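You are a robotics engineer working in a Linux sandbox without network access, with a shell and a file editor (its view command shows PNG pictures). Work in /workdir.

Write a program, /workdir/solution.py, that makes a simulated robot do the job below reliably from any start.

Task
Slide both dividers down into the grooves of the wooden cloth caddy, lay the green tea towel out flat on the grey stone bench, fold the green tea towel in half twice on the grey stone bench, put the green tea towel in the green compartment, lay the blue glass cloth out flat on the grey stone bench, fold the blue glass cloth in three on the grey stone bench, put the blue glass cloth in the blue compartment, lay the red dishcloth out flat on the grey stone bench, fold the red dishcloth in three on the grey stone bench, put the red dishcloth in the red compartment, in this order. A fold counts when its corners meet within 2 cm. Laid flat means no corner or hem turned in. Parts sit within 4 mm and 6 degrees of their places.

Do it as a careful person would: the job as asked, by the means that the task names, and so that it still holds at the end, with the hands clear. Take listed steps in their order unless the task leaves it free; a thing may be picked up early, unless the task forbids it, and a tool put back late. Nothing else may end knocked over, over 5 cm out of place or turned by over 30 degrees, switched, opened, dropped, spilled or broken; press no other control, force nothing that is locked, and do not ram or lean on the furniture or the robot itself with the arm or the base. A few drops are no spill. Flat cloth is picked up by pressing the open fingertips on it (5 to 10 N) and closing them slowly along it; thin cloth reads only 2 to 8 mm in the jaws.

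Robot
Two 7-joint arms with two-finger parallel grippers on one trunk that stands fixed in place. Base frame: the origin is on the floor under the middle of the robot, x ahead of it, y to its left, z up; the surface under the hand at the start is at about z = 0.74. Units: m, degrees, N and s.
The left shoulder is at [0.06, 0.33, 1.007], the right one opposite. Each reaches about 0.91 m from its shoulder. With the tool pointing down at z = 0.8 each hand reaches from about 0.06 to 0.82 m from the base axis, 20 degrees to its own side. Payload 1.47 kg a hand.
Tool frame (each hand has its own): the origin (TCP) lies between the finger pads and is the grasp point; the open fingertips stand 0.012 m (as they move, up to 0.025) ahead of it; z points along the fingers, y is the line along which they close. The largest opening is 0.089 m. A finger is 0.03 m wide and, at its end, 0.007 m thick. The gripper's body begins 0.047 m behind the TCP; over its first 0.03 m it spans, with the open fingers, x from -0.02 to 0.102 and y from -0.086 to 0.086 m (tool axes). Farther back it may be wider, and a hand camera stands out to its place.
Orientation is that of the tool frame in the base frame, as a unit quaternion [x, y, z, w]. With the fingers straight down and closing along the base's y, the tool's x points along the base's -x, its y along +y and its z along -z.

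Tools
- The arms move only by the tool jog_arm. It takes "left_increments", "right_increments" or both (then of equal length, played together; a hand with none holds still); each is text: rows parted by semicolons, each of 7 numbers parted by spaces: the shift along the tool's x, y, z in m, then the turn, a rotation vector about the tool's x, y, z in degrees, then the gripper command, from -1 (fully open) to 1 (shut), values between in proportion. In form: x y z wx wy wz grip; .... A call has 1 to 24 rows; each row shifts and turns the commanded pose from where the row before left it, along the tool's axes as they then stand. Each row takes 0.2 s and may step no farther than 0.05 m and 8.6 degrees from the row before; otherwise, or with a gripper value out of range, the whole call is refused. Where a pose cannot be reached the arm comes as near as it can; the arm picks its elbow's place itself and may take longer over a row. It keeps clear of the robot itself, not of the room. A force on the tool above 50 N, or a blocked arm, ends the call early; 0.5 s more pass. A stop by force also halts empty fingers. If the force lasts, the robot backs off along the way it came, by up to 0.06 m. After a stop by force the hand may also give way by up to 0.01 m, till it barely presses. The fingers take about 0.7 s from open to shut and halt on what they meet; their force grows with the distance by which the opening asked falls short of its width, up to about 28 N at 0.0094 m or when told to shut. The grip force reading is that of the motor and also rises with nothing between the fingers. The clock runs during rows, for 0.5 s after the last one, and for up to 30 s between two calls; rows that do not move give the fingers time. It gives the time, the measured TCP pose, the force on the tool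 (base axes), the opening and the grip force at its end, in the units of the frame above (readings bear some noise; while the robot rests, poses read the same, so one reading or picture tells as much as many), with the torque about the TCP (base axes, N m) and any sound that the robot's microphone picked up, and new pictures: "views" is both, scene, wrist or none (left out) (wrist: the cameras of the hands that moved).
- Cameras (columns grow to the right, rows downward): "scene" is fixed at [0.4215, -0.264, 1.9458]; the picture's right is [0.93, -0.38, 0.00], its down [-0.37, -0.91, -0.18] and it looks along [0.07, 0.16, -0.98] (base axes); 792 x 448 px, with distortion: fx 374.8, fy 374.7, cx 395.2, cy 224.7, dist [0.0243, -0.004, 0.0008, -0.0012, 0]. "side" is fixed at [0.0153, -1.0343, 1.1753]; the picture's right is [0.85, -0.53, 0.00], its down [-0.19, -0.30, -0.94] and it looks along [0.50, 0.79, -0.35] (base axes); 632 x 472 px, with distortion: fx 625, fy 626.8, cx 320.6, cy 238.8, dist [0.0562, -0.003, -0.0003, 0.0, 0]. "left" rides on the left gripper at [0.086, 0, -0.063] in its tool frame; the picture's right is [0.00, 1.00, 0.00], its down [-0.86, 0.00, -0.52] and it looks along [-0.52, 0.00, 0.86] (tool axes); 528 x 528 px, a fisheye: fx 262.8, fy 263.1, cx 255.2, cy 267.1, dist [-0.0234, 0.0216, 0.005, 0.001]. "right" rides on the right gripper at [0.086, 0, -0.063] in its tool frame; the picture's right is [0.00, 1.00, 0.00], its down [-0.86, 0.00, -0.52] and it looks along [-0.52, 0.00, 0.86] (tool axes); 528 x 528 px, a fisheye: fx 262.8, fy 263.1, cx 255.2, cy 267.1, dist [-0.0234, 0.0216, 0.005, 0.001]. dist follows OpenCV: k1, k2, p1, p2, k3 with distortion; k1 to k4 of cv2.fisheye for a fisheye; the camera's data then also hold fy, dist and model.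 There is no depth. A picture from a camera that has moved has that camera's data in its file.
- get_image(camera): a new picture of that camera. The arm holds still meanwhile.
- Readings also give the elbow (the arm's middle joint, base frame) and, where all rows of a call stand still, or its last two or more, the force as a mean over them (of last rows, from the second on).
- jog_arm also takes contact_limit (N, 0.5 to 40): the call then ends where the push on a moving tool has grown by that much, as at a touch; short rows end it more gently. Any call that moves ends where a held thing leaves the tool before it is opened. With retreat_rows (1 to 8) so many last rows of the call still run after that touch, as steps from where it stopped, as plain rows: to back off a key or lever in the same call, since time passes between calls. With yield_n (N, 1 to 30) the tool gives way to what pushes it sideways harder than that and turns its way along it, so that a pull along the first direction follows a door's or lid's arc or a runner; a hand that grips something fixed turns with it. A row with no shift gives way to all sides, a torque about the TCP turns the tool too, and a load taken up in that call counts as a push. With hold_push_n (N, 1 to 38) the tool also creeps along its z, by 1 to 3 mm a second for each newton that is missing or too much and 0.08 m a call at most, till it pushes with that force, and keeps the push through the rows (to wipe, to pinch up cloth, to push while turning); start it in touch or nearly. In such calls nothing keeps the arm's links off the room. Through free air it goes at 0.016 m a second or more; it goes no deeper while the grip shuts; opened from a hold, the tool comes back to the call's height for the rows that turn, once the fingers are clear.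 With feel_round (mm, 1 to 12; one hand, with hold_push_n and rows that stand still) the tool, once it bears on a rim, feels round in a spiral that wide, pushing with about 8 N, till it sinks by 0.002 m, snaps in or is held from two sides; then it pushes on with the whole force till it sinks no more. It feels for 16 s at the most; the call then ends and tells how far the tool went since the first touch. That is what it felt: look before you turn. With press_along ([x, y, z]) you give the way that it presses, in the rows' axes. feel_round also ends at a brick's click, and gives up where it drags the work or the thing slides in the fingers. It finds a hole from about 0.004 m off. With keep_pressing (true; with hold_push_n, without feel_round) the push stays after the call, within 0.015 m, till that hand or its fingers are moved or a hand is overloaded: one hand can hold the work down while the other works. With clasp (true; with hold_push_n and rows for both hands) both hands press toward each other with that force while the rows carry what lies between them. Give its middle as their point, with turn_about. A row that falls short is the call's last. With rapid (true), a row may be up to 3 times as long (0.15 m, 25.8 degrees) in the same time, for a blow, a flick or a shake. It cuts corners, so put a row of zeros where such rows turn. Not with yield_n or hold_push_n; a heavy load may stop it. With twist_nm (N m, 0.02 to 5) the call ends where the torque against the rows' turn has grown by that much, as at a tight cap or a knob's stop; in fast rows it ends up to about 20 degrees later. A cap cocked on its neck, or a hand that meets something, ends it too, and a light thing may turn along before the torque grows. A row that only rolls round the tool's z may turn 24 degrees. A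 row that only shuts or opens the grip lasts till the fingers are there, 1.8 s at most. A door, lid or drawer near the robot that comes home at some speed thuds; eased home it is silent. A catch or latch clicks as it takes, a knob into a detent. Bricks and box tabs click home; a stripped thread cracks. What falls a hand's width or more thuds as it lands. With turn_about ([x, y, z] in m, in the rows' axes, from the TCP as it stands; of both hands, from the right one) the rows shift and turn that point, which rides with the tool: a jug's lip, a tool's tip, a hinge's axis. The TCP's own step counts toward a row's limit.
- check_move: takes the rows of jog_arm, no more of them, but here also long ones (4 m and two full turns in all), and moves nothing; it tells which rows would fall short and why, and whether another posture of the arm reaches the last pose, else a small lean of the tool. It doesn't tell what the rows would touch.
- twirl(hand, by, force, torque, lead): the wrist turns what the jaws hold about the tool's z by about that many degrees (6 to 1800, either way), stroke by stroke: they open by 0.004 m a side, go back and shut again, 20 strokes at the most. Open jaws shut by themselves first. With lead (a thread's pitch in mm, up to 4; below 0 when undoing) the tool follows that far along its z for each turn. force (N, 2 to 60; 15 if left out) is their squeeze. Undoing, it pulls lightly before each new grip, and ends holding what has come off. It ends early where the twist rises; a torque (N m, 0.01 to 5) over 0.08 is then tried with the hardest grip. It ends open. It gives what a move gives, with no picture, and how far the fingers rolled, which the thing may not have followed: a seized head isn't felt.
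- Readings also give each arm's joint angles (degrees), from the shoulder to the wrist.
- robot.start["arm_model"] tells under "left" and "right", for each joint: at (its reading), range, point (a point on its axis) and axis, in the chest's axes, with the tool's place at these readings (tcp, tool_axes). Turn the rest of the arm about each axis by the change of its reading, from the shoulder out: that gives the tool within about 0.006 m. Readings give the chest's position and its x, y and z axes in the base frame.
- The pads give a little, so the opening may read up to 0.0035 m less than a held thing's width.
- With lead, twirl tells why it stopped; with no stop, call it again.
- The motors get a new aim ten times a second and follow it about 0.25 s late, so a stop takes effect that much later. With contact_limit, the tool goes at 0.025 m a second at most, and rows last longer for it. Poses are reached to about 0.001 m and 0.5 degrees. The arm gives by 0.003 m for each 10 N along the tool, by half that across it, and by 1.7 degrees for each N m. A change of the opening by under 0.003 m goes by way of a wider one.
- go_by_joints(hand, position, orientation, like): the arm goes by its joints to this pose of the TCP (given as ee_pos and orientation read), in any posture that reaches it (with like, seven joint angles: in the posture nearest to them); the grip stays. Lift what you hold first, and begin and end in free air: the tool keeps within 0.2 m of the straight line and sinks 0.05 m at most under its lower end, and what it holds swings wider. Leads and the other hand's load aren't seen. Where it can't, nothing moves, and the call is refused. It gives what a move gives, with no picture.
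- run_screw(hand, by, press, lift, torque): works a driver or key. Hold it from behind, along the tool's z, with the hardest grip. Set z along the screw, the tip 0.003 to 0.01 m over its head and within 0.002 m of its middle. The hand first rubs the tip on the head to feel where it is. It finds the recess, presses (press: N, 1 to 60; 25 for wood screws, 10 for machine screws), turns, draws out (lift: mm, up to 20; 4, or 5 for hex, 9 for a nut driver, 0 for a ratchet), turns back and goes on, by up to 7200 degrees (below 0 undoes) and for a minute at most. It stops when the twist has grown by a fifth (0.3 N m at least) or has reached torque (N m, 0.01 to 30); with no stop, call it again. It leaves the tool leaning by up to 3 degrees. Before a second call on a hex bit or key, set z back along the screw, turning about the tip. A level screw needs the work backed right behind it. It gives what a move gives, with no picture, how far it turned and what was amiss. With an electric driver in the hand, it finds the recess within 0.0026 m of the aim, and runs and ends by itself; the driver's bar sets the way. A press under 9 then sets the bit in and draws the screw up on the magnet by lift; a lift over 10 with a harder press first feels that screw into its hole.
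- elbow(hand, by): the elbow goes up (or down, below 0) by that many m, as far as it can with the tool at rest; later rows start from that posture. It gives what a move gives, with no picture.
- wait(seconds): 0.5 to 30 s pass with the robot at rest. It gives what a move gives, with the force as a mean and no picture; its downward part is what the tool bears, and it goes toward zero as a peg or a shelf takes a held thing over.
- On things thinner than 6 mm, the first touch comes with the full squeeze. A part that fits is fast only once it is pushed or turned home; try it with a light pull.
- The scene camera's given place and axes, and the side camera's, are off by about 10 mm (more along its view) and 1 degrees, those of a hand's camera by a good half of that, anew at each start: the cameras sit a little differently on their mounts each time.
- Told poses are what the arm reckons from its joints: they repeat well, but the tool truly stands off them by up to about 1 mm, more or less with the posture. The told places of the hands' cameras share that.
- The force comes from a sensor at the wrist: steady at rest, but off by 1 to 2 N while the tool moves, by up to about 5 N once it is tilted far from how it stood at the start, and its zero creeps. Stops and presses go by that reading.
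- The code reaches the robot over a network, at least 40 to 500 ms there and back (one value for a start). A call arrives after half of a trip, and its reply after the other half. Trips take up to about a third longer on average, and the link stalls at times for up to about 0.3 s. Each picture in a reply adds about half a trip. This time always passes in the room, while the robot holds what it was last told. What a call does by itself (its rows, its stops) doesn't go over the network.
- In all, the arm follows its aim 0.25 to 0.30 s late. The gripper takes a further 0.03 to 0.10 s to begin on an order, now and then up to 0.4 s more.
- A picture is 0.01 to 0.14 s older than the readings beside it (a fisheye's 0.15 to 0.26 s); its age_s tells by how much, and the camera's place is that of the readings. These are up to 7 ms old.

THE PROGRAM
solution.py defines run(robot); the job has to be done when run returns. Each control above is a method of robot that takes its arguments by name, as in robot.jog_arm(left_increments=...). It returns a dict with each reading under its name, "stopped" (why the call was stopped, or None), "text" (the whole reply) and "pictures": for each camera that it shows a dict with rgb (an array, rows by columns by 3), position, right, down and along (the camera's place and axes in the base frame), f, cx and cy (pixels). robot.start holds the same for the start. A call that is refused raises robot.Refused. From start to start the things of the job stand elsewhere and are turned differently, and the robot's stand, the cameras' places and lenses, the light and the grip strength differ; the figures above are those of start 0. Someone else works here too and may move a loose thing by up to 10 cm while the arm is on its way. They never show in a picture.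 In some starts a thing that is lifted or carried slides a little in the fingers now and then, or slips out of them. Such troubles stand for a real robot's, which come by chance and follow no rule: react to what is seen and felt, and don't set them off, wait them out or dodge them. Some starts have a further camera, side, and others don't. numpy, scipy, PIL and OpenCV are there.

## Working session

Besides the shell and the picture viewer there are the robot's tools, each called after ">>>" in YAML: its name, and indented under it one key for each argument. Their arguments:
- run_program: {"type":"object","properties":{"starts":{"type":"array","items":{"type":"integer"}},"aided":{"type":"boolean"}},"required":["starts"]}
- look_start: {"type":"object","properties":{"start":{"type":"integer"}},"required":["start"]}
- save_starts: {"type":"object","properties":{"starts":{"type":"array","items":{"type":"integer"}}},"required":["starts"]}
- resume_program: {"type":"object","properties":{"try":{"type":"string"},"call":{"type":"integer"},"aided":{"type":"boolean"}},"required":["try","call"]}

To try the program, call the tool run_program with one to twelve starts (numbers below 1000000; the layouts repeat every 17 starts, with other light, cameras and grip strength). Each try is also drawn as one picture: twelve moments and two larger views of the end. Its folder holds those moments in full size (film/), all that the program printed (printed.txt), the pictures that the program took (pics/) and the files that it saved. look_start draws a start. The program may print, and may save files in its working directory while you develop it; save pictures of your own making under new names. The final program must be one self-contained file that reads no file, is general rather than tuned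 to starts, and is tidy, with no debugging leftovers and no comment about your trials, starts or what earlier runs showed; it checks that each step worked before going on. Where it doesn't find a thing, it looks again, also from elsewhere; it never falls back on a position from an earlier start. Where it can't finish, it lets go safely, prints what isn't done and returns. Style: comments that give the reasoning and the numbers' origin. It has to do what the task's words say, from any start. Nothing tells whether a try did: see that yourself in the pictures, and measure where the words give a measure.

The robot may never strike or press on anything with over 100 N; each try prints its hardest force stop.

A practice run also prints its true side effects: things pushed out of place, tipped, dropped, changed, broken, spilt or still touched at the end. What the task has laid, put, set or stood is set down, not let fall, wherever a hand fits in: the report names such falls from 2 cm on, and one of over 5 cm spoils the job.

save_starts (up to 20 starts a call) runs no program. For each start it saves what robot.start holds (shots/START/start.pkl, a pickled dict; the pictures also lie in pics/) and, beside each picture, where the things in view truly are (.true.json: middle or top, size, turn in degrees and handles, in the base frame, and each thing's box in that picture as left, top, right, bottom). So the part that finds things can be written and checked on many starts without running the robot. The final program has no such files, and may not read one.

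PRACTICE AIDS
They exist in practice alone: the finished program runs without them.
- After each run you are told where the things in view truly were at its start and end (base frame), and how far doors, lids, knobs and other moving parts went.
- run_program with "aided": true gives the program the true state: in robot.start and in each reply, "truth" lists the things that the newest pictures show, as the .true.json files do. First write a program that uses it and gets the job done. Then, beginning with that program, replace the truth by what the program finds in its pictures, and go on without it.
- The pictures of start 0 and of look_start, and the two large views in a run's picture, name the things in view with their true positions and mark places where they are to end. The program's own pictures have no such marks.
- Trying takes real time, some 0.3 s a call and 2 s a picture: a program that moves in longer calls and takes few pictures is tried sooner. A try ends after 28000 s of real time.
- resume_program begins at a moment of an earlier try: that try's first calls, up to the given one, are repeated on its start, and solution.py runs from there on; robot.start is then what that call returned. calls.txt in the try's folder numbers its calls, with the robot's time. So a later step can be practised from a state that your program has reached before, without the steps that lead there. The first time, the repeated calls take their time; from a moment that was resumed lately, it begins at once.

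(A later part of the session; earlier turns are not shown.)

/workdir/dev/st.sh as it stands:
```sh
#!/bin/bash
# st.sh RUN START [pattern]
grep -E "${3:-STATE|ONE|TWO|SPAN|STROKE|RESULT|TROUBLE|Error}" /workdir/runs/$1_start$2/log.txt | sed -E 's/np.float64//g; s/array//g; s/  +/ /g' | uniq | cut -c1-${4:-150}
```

View /tmp/m.png

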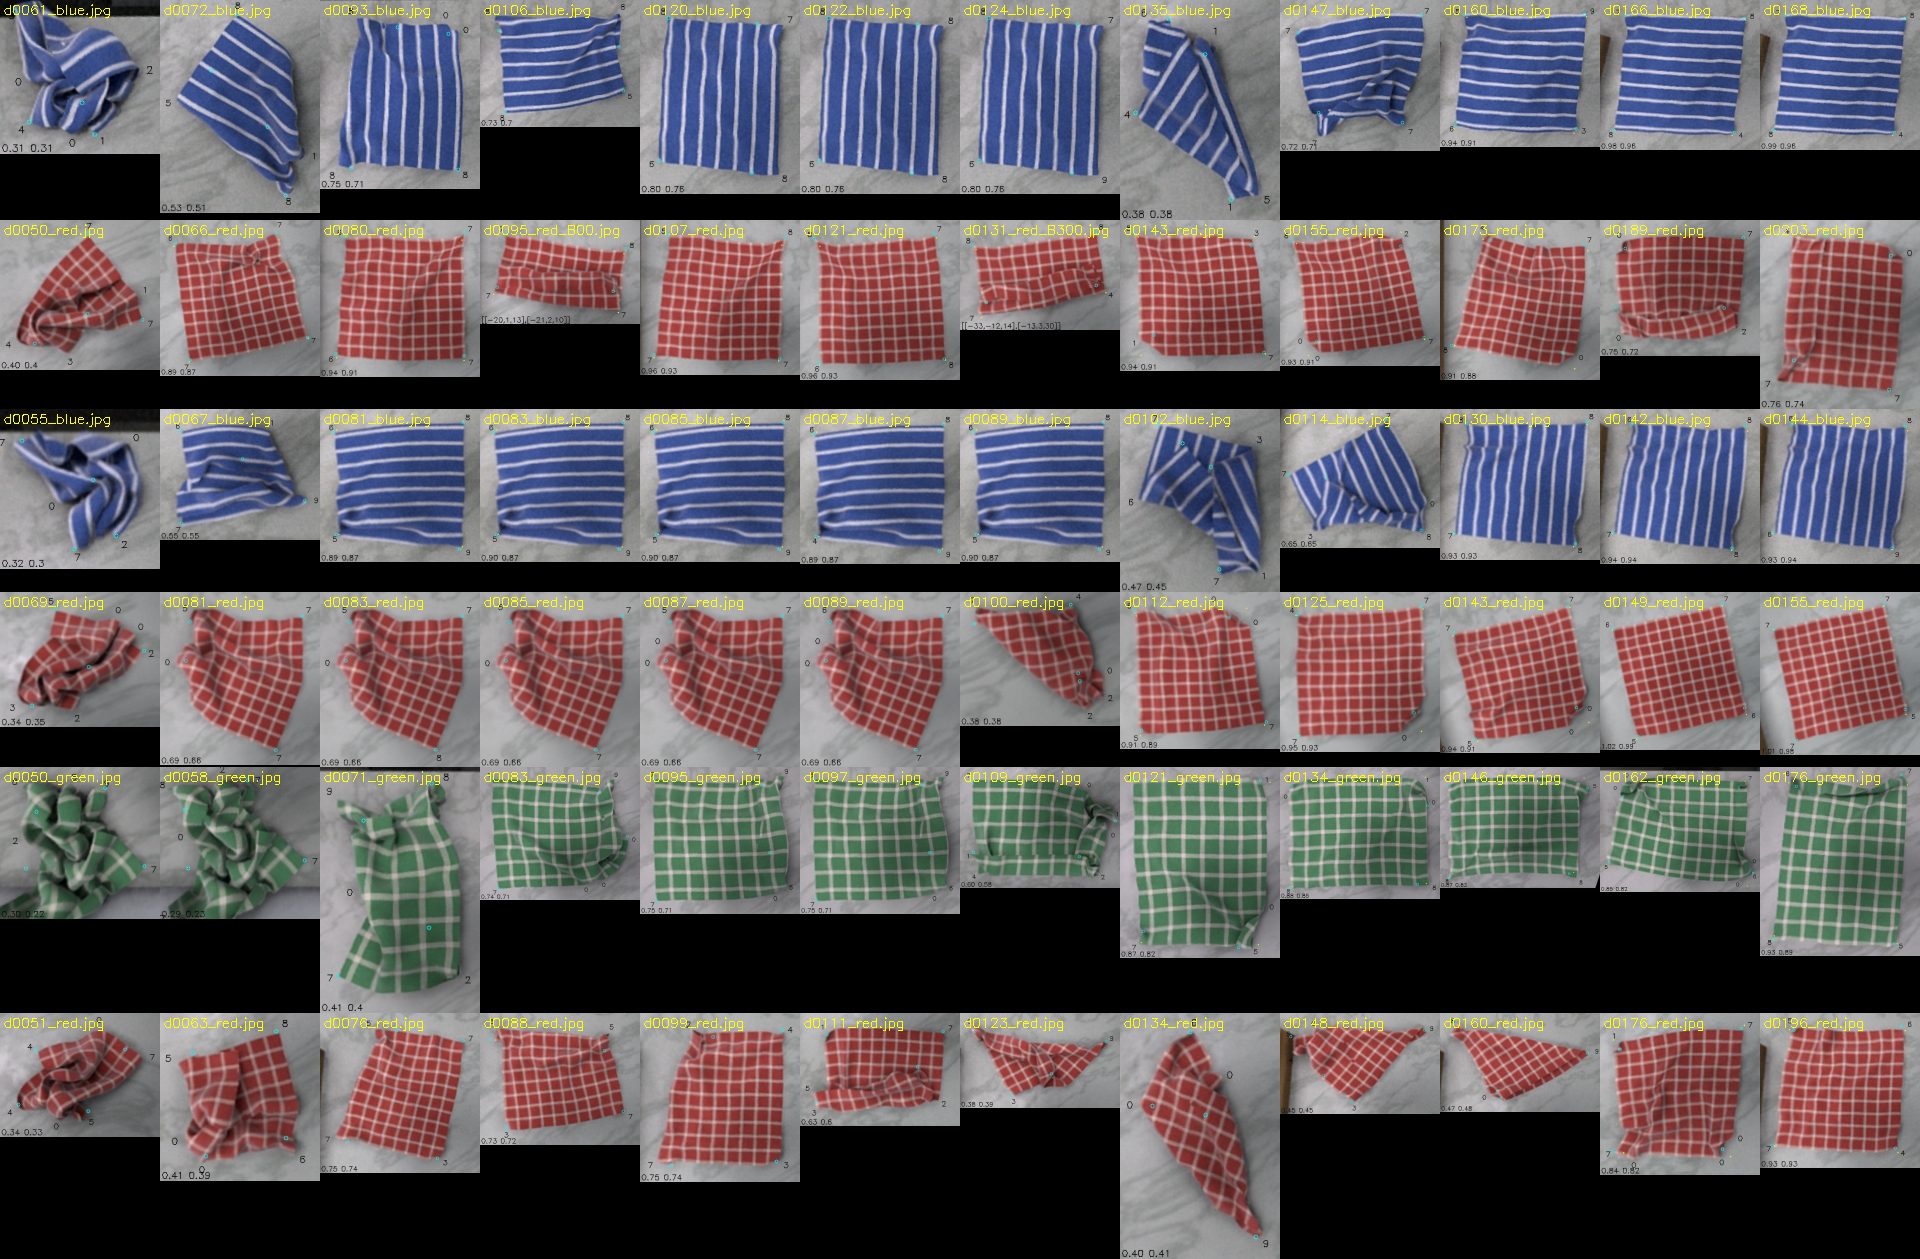

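```bash
cd /workdir/dev; cat src/f_dividers.py; cat e4.py; sed -n 26,44p e8.py; sed -n 45,226p src/c_caddy.py
```

```text
# ---------------------------------------------------------------- setting the dividers

class Dividers:
    """Moves the dividers from their tray into the grooves, with the right hand."""

    GRIP_Z = DIVIDER_TOP - 0.006  # the pads then cover 31 of its 45 mm
    OPENING = 0.03  # the neighbour in the tray stands 44 mm away

    def __init__(self, work):
        self.work = work

    def set_both(self):
        for _ in range(8):
            empty = [v for v in GROOVES if v not in self.work.seated]
            if not empty:
                return
            try:
                self.take(empty[0])
                self.insert(empty[0])
            except Trouble as trouble:  #DEV
                DEV.log("TROUBLE", trouble); assert not self.holding()  #DEV
            except Trouble:
                if self.holding():
                    raise
            self.inspect()
        raise Trouble("a divider would not stay in its groove")

    def holding(self):
        return self.work.asked_gap["right"] == 0 and 0.001 < self.work.gap("right") < 0.008

    def yaw_for(self, frame):
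        w = self.work
        return min(w.yaws("right", frame.centre, frame.yaw), key=lambda y: abs(y + 20 - w.middle_yaw("right", frame.centre)))

    def find_tray(self):
        w = self.work
        tray = w.tray
        for _ in range(6):
            if tray is None:
                w.swing("right", Pose([0.45, -0.55, 1.08], 160))
                tray = spot_tray(w.look("right"), w.caddy) or spot_tray(w.look("scene"), w.caddy)
                continue
            w.swing("right", w.viewpoint("right", tray.centre, 0.27, self.yaw_for(tray)))
            view = w.look("right")
            tray, aimed = spot_tray(view, w.caddy, tray), tray
            if tray and tray.apart(aimed, 180) < 0.03:
                w.tray = tray
                return view
        raise Trouble("the tray with the dividers was not found")

    def take(self, groove):
        w = self.work
        view = self.find_tray()
        slots = [Frame(*w.tray.to_base([0, v]), w.tray.yaw) for v in (-0.022, 0.022)]
        found = [d for d in (fit_divider(view, slot, DIVIDER_TOP) for slot in slots) if d]
        if not found:
            raise Trouble("no divider stands in the tray")
        divider = min(found, key=lambda d: norm(d.centre - w.caddy.centre))
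        yaw = self.yaw_for(divider)
        w.go("right", w.viewpoint("right", divider.centre, 0.25, yaw))
        divider = fit_divider(w.look("right"), divider, DIVIDER_TOP)
        if divider is None:
            raise Trouble("the divider has been moved")
        grip = Pose(at(divider.centre, self.GRIP_Z), yaw + wrap(divider.yaw - yaw, 180), gap=self.OPENING)
        w.go("right", grip.shifted(UP * 0.04))
        if w.go("right", grip, contact_limit=4):
            w.go("right", grip.shifted(UP * 0.1))
            raise Trouble("the fingers met something on their way round the divider")
        w.set_gap({"right": 0.0})
        w.go("right", grip.but(gap=0.0).shifted(UP * 0.06), speed=0.08)
        if not self.holding():
            raise Trouble("the divider is not in the fingers")

    def insert(self, groove):
        w = self.work
        # With the TCP at this height the divider's foot is level with the rim.
        mouth = self.GRIP_Z + CADDY_RIM - (DIVIDER_TOP - DIVIDER_HEIGHT)
        for _ in range(4):
            caddy = w.caddy
            place = Frame(*caddy.to_base([0, groove]), caddy.yaw)
            yaw = min(w.yaws("right", place.centre, place.yaw), key=lambda y: abs(y - w.pose("right").yaw))
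            above = Pose(at(place.centre, mouth + 0.014), yaw)
            w.go("right", above, speed=0.15)
            w.see_caddy(w.picture("right"))
            if w.caddy.apart(caddy) < 0.005:
                break
        place = Frame(*w.caddy.to_base([0, groove]), w.caddy.yaw)
        aim = Pose(at(place.centre, mouth + 0.002), yaw + wrap(place.yaw - yaw, 180))
        w.go("right", aim)
        w.go("right", aim)
        for radius in (0, 0.0015, 0.0025, 0.0035, 0.0045, 0.0045):
            z = w.pose("right").p[2]
            ring = [aim.but(p=at(place.to_base(radius * heading(a)), z)) for a in range(0, 361, 45)]
            w.go("right", *ring[:9 if radius else 3], aim.but(p=at(place.centre, z)), hold_push_n=2)
            DEV.log("depth", radius, round(mouth - w.pose("right").p[2], 4), "off", place.to_own(w.pose("right").p), "yaw err", round(w.pose("right").yaw - aim.yaw, 2), "tilt torque", round(np.dot(w.read["right_wrist_torque"][:2], place.v), 2))  #DEV
            if mouth - w.pose("right").p[2] > 0.027:
                break
        w.go("right", w.pose("right").but(p=at(w.pose("right").p, mouth - DIVIDER_HEIGHT - 0.003)), contact_limit=6)
        DEV.log("depth end", mouth - w.pose("right").p[2])  #DEV
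        if w.pose("right").p[2] > mouth - DIVIDER_HEIGHT + 0.003:
            raise Trouble("the divider does not enter its grooves")
        w.set_gap({"right": self.OPENING})

    def inspect(self):
        """See from above which grooves hold a divider that is level with the rim."""
        w = self.work
        w.rise("right", CADDY_RIM + 0.07)
        yaw = min(w.yaws("right", w.caddy.centre, w.caddy.yaw), key=lambda y: abs(y - w.pose("right").yaw))
        w.go("right", w.viewpoint("right", w.caddy.to_base([0, np.mean(GROOVES)]), 0.26, yaw))
        picture = w.picture("right")
        w.see_caddy(picture)
        w.seated = []
        for groove in GROOVES:
            place = Frame(*w.caddy.to_base([0, groove]), w.caddy.yaw)
            divider = fit_divider(View(picture, w.mount["right"]), place, CADDY_RIM)
            DEV.log("seated?", divider and place.to_own(divider.centre))  #DEV
            if divider and abs(place.to_own(divider.centre)[1]) < 0.003:
                w.seated.append(groove)
def main(robot):
    w=Workplace(robot); w.survey(); Dividers(w).set_both()
    w.go("right",w.viewpoint("right",goal,0.2,yaw)); v=w.look("right"); g=Grid(goal-0.17,goal+0.17,0.75,0.001); DEV.img("stowed",v.sample(g.points))
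    DEV.log("STOWED",(np.column_stack([w.caddy.to_own(truth(c))-[0,COMPARTMENTS[c.colour][0]],truth(c)[:,2]-.745])*1000).round().astype(int).tolist())
def main(robot):
    w=DEV.work=Hands(robot); w.survey(); L=layout(w); colour=["green","blue","red"][L%3]; DEV.flip=(L//3)%2; DEV.log("STATE layout",L,colour,"flip",DEV.flip)
    for k,other in enumerate(c for c in ("red","blue","green") if c!=colour): DEV.focus=other; Cloth(w,other).park(-1.0+0.2*k)
    DEV.focus=colour; c=Cloth(w,colour)
    if colour=="green":
        NR,FR,FL,NL=c.lay_flat().corners; o,q=fold2h(w,c,FR,FL,NR,NL,VARS[(L//3)%5]); NR,FR,FL,NL=q.corners
        m=(NL+FL)/2; shift=(NR+FR)/2-m; go=unit(shift)
        pose=min(w.pinch_poses("left",Hold(m+0.003*go,bearing(go),0.05,0)),key=lambda o:norm(o[1].lean-20*go))[1]
        w.pinch({"left":pose}); arc(w,{"left":shift-0.01*go},40,0,2)
        o=c.see(); q=Quad(o); C=truth(c); DEV.log("RESULT2",((C-C.mean(axis=0))*1000).round().astype(int).tolist()); DEV.draw(o,"_q",q)
    else:
        for r in range(3):
            NR,FR,FL,NL=c.lay_flat().corners; o,q=fold2h(w,c,FR,FL,FR+(NR-FR)*2/3,FL+(NL-FL)*2/3,VARS[(L+2*r)%5])
            if r==2 or time.time()-DEV.t0>1100: break
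            c.lay_by_two(o,[q.tips[0],q.tips[3]],False)
        NR,FR,FL,NL=q.corners; o,q=fold2h(w,c,NR,NL,FR,FL,VARS[(L+1)%5])
    stow(w,c,q)
        weights = template(Frame(0, 0, yaw).to_own(offsets)).astype(np.float32)
        score = cv2.matchTemplate(layers, weights, cv2.TM_CCORR) / weights[weights > 0].sum()
        peak = np.unravel_index(score.argmax(), score.shape)
        if score[peak] > best[1]:
            best = (Frame(*grid.xy[peak], yaw), float(score[peak]))
    return best


def spot_caddy(view, near=None):
    """The caddy to about 5 mm, by its three floors and its rim; None if it is not in the picture."""
    def template(uv):
        beyond = (np.abs(uv) - CADDY_HALF).max(axis=-1)
        floors = [(np.abs(uv[..., 0]) < LINING_HALF_LENGTH) & (np.abs(uv[..., 1] - middle) < width / 2 - LINING_INSET)
                  for middle, width in COMPARTMENTS.values()]
        rim = 3.0 * (np.abs(beyond + 0.004) < 0.005) - 2.0 * (np.abs(beyond - 0.009) < 0.005)
        return np.stack([np.where(f, 1.0, -0.5 * (beyond < 0.02)) for f in floors] + [rim], axis=-1)

    def search(low, high, cell, yaws):
        grid = Grid(low, high, CADDY_FLOOR, cell)
        floor, rim = view.sample(grid.points), view.sample(at(grid.xy, CADDY_RIM))
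        layers = np.stack([tint(floor, c) > 0.14 for c in COMPARTMENTS] + [woodiness(rim) > 0.12], axis=-1)
        return best_match(grid, layers, template, yaws, 0.28)

    if near is None:
        frame, _ = search((0.1, -0.9), (1.0, 0.9), 0.01, np.arange(0, 360, 5))
    else:
        frame, _ = search(near.centre - 0.42, near.centre + 0.42, 0.01, near.yaw + np.arange(-40, 41, 5))
    frame, score = search(frame.centre - 0.3, frame.centre + 0.3, 0.004, frame.yaw + np.arange(-5, 6, 1))
    DEV.log("spot caddy", frame.centre, frame.yaw, round(score, 2))  #DEV
    return frame if score > 0.22 else None


def lining_edges(view, caddy, reach, colours, walls):
    """Where the edges of the coloured floors show, looked for within reach of where caddy puts them.
    walls: v of the dividers that stand in it. Gives the model's points and normals, and the pixels."""
    steps = np.linspace(-reach, reach, 41)
    eye, found = caddy.to_own(view.position), []
    for colour in colours:
        middle, width = COMPARTMENTS[colour]
        half = np.array([LINING_HALF_LENGTH, width / 2 - LINING_INSET])
        sides = [(np.array([0, middle]) + n * half + across(n) * t, n)
                 for n in np.array([[1.0, 0], [-1, 0], [0, 1], [0, -1]])
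                 for t in np.arange(0.015 - abs(across(n) @ half), abs(across(n) @ half) - 0.014, 0.006)]
        uv, normal = (np.array(a) for a in zip(*sides))
        # The line of sight has to leave by the open top without crossing a wall or a divider.
        at_rim = uv + (eye - uv) * (CADDY_RIM - CADDY_FLOOR) / (view.position[2] - CADDY_FLOOR)
        keep = (np.abs(at_rim) < CADDY_HALF - CADDY_WALL - 0.003).all(axis=1)
        for v in walls:
            keep &= (at_rim[:, 1] - v) * np.sign(uv[:, 1] - v) > 0.007
        keep &= view.sees(at(caddy.to_base(uv), CADDY_FLOOR))
        if not keep.any():
            continue
        uv, normal = uv[keep], normal[keep]
        profile = view.sample(at(caddy.to_base(uv[:, None] + steps[:, None] * normal[:, None]), CADDY_FLOOR))
        inner, outer = profile[:, :6].mean(axis=1), profile[:, -6:].mean(axis=1)
        keep = (tint(inner, colour) > 0.14) & (tint(outer, colour) < 0.1)
        if keep.sum() < 5:
            continue
        # The share of floor colour in each sample, blind to how brightly the wood is lit.
        wood = unit(np.median(outer[keep], axis=0))
        own = inner - np.outer(inner @ wood, wood)
        share = np.einsum("nsc,nc->ns", profile, own) / ((own ** 2).sum(axis=1)[:, None] + 1e-6)
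        offset = (np.clip(2 * share - 0.5, 0, 1).mean(axis=1) - 0.5) * (2 * reach * 41 / 40)
        pixels = view.pixels(at(caddy.to_base(uv + offset[:, None] * normal), CADDY_FLOOR))
        found.append(np.hstack([uv, normal, pixels])[keep])
    found = np.vstack(found) if found else np.zeros((0, 6))
    return found[:, :2], found[:, 2:4], found[:, 4:]


def fit_caddy(pictures, caddy, mount, free, colours=tuple(COMPARTMENTS), walls=()):
    """Fit the floors' edges in pictures of one camera. free names what may change: "caddy", "mount".
    Gives both, or None where the edges do not fit."""
    # The mounts are off by some 5 to 10 mm and 0.5 to 1 degree; a tight prior holds a part fixed.
    spread = np.r_[np.array([0.05, 0.05, 10]) * (1 if "caddy" in free else 1e-5),
                   np.repeat([0.006, 0.6], 3) * (1 if "mount" in free else 1e-4)]
    first = np.r_[caddy.centre, caddy.yaw, mount]

    def misses(z):
        x, out = first + z * spread, []
        for picture, (uv, normal, seen) in zip(pictures, edges):
            view, frame = View(picture, x[3:]), Frame(*x[:3])
            a, b = (view.pixels(at(frame.to_base(p), CADDY_FLOOR)) for p in (uv, uv + 0.002 * normal[:, ::-1]))
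            along = (b - a) / (np.linalg.norm(b - a, axis=1, keepdims=True) + 1e-9)
            out.append((seen - a)[:, 0] * along[:, 1] - (seen - a)[:, 1] * along[:, 0])
        return np.concatenate(out + [0.2 * z])

    z = np.zeros(9)
    for reach in (0.016, 0.009, 0.006, 0.006):
        x = first + z * spread
        edges = [lining_edges(View(p, x[3:]), Frame(*x[:3]), reach, colours, walls) for p in pictures]
        normals = np.abs(np.vstack([e[1] for e in edges]))
        if normals.sum(axis=0).min() < 6:
            return None
        z = least_squares(misses, z, loss="soft_l1", f_scale=0.3, max_nfev=25).x
    x = first + z * spread
    DEV.log("fit caddy", x, "n", normals.sum(axis=0), "median miss", np.median(np.abs(misses(z))).round(3))  #DEV
    return (Frame(*x[:3]), x[3:]) if np.median(np.abs(misses(z))) < 0.6 else None


# ---------------------------------------------------------------- the dividers and the bench

DIVIDER_HALF_LENGTH = 0.1445
DIVIDER_HEIGHT = 0.045
DIVIDER_TOP = BENCH_Z + 0.049  # as it stands in its tray
TRAY_HALF = np.array([0.165, 0.05])
BENCH_DEPTH = 0.564


def spot_tray(view, caddy, near=None):
    """The pink tray, on the right hand's half of the bench, to about 1 cm; None if it is not in the picture."""
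    def template(uv):
        beyond = (np.abs(uv) - TRAY_HALF).max(axis=-1)
        return np.where(beyond < 0, 1.0, -1.0 * (beyond < 0.03))

    low, high = ((0.1, -1.0), (1.0, 0.0)) if near is None else (near.centre - 0.35, near.centre + 0.35)
    grid = Grid(low, high, BENCH_Z + 0.01, 0.006)
    r, g, b = np.moveaxis(view.sample(grid.points), -1, 0)
    # Pink has more red and more blue than green; stone, wood and the red cloth lack the one or the other.
    pink = (r > 1.2 * g) & (r < 1.95 * g) & (b > 0.92 * g) & (r > 1.08 * b) & (r > 35)
    pink &= (np.abs(caddy.to_own(grid.xy)) > CADDY_HALF).any(axis=-1)
    frame, score = best_match(grid, pink, template, np.arange(0, 180, 3), 0.21)
    DEV.log("spot tray", frame.centre, frame.yaw, round(score, 2))  #DEV
    return frame if score > 0.3 else None


def fit_divider(view, guess, top):
    """The bright top edge of an upright divider, within 12 mm of guess and seen from above, or None."""
    frame = guess
    for reach in (0.012, 0.004):
        u, v = np.arange(-0.18, 0.1801, 0.0005), np.arange(-0.02, 0.0201, 0.00025)
        uv = np.stack(np.meshgrid(u, v, indexing="ij"), axis=-1)
        white = view.sample(at(frame.to_base(uv), top)).min(axis=-1)
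        smooth = ndimage.gaussian_filter(white, (6, 4))
        # A 5 mm edge stands out against what lies 6 mm (24 samples) to either side.
        ridge = smooth - np.maximum(np.roll(smooth, 24, axis=1), np.roll(smooth, -24, axis=1))
        rows = np.flatnonzero(np.abs(u) < 0.125)[::10]
        peaks = np.where(np.abs(v) < reach, ridge[rows], -np.inf).argmax(axis=1)
        if np.median(ridge[rows, peaks] / (smooth[rows, peaks] + 5)) < 0.15:
            return None
        middles = []
        for row, peak in zip(rows, peaks):
            band = slice(peak - 20, peak + 21)
            above = np.clip((smooth[row, band] - smooth[row, peak]) / max(ridge[row, peak], 1) + 0.6, 0, 0.3)
            middles.append(v[band] @ above / above.sum())
        slope, offset = least_squares(lambda x: x[0] * u[rows] + x[1] - middles, [0, np.median(middles)],
                                      loss="soft_l1", f_scale=2e-4).x
        line = ndimage.map_coordinates(white, [np.arange(len(u)), (slope * u + offset - v[0]) / 0.00025],
                                       order=1, mode="nearest")
        # Whatever is darker than the white edge counts alike, so that only its own ends stand out.
        level = np.median(line[rows])
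        rise = ndimage.gaussian_filter1d(np.maximum(line / level, 0.72), 3, order=1)
        shifts = np.arange(-0.03, 0.03, 0.0002)
        ends = np.interp(shifts - DIVIDER_HALF_LENGTH, u, rise) - np.interp(shifts + DIVIDER_HALF_LENGTH, u, rise)
        shift = shifts[ends.argmax()]
        frame = Frame(*frame.to_base([shift, offset + slope * shift]), frame.yaw + np.degrees(np.arctan(slope)))
    DEV.log("fit divider", frame.centre, round(frame.yaw, 2), "ends", u[:140][rise[:140].argmax()], u[-140:][rise[-140:].argmin()])  #DEV
    return frame


def bench_limits(across_view, end_view):
    """x of the bench's front edge and of the wall behind it, from a view across the bench, and y of
    the wall at its left end, from a view toward that."""
    grid = Grid((0.12, -0.1), (1.05, 0.8), BENCH_Z, 0.003)
    x, y = grid.xy[:, 0, 0], grid.xy[0, :, 1]

    def profile(view, where, axis):
        """The typical colour along one axis of the bench; the median passes over what lies on it."""
        hidden = np.repeat(~(view.sees(grid.points) & where)[..., None], 3, axis=-1)
        line = np.ma.median(np.ma.masked_array(view.sample(grid.points) + 3, hidden), axis=axis)
        known = np.flatnonzero((~hidden[..., 0]).sum(axis=axis) > 15)
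        return np.array([np.interp(np.arange(len(line)), known, line.data[known, c]) for c in range(3)])

    def wall_foot(r, g, b):
        """A wall's foot is a dark crease, beyond which the hue turns from greenish to bluish."""
        return 2 * ndimage.gaussian_filter1d(np.log(g), 3, order=2) + ndimage.gaussian_filter1d(np.log(b / g), 3, order=1)

    along_x = profile(across_view, (y < 0.3)[None, :], 1)
    front = x[np.where((x > 0.18) & (x < 0.45), ndimage.gaussian_filter1d(along_x[1], 1.5, order=1), -np.inf).argmax()]
    back = x[np.where(np.abs(x - front - BENCH_DEPTH) < 0.03, wall_foot(*along_x), -np.inf).argmax()]
    along_y = profile(end_view, ((x > front + 0.02) & (x < back - 0.02))[:, None], 0)
    left = y[np.where(y > 0.42, wall_foot(*along_y), -np.inf).argmax()]
    return float(front + 0.006), float(back - 0.012), float(left - 0.012)  # less the width of the blur
```

```bash
cd /workdir/dev; ./st.sh 013 51 "spot|fit|STOP|REFUSED" 170 | head -20; echo; grep -B4 -A2 "STOP" /workdir/runs/013_start54/log.txt | grep -B4 -A2 -i "block" | sed -E 's/ T \[[^]]*\]//' | cut -c1-330 | head -16; ls /workdir/runs/013_start51/*.pkl | head -12
```

```text
spot caddy [ 0.538 -0.21 ] 197.0 0.71
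spot caddy [ 0.538 -0.22 ] 197.0 0.67
spot caddy [ 0.558 -0.21 ] 197.0 0.53
spot caddy [ 0.558 -0.186] 197.0 0.43
spot caddy [ 0.538 -0.21 ] 197.0 0.71
spot caddy [ 0.538 -0.22 ] 197.0 0.67
spot caddy [ 0.558 -0.21 ] 197.0 0.53
spot caddy [ 0.558 -0.186] 197.0 0.43
spot caddy [ 0.538 -0.21 ] 197.0 0.71
spot caddy [ 0.538 -0.22 ] 197.0 0.67
spot caddy [ 0.558 -0.21 ] 197.0 0.53
spot caddy [ 0.558 -0.186] 197.0 0.43
spot caddy [ 0.538 -0.21 ] 197.0 0.71
spot caddy [ 0.538 -0.216] 197.0 0.67
spot caddy [ 0.558 -0.21 ] 197.0 0.52
spot caddy [ 0.558 -0.186] 197.0 0.43

#201 jog_arm {'left_increments': 2, 'right_increments': 2, 'hold_push_n': 3} real 3/1300 sim 549.9
      l [0.3861, 0.2521, 0.7666] F [0.5, -2.5, 1.7] gap 0.002 27.7 elb [0.11 0.32 1.3 ] [ 48   1 -34 157   1  23 -17]
      r [0.4133, 0.0188, 0.7671] F [0.0, 2.4, 1.8] gap 0.002 28.0 elb [ 0.2  -0.23  1.25] [ 31  24  14 123 -10  34  -7]
SLACK {'left': (0.002, 27.7), 'right': (0.002, 28.0)}
#202 jog_arm {'left_increments': 11, 'right_increments': 11} real 10/1310 sim 553.4 STOP stopped in row 9 (left hand): the arm was blocked (forearm on something outside); the commanded pose is now the measured one
      l [0.3609, 0.2556, 0.9752] F [0.1, 0.1, 0.1] gap 0.0016 27.4 elb [-0.02  0.42  1.28] [ 39 -34 -21 144 -13  70 -11]
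      r [0.3773, 0.0324, 0.9798] F [-0.5, 0.0, -0.1] gap 0.002 27.9 elb [ 0.1  -0.29  1.3 ] [ 30   2  19 113   0  65  -3]
/workdir/runs/013_start51/p0000_left.pkl
/workdir/runs/013_start51/p0000_right.pkl
/workdir/runs/013_start51/p0000_scene.pkl
/workdir/runs/013_start51/p0000_side.pkl
/workdir/runs/013_start51/p0003_left.pkl
/workdir/runs/013_start51/p0005_left.pkl
/workdir/runs/013_start51/p0007_right.pkl
/workdir/runs/013_start51/p0009_right.pkl
/workdir/runs/013_start51/p0011_right.pkl
/workdir/runs/013_start51/p0013_right.pkl
/workdir/runs/013_start51/p0015_right.pkl
/workdir/runs/013_start51/p0017_right.pkl
```

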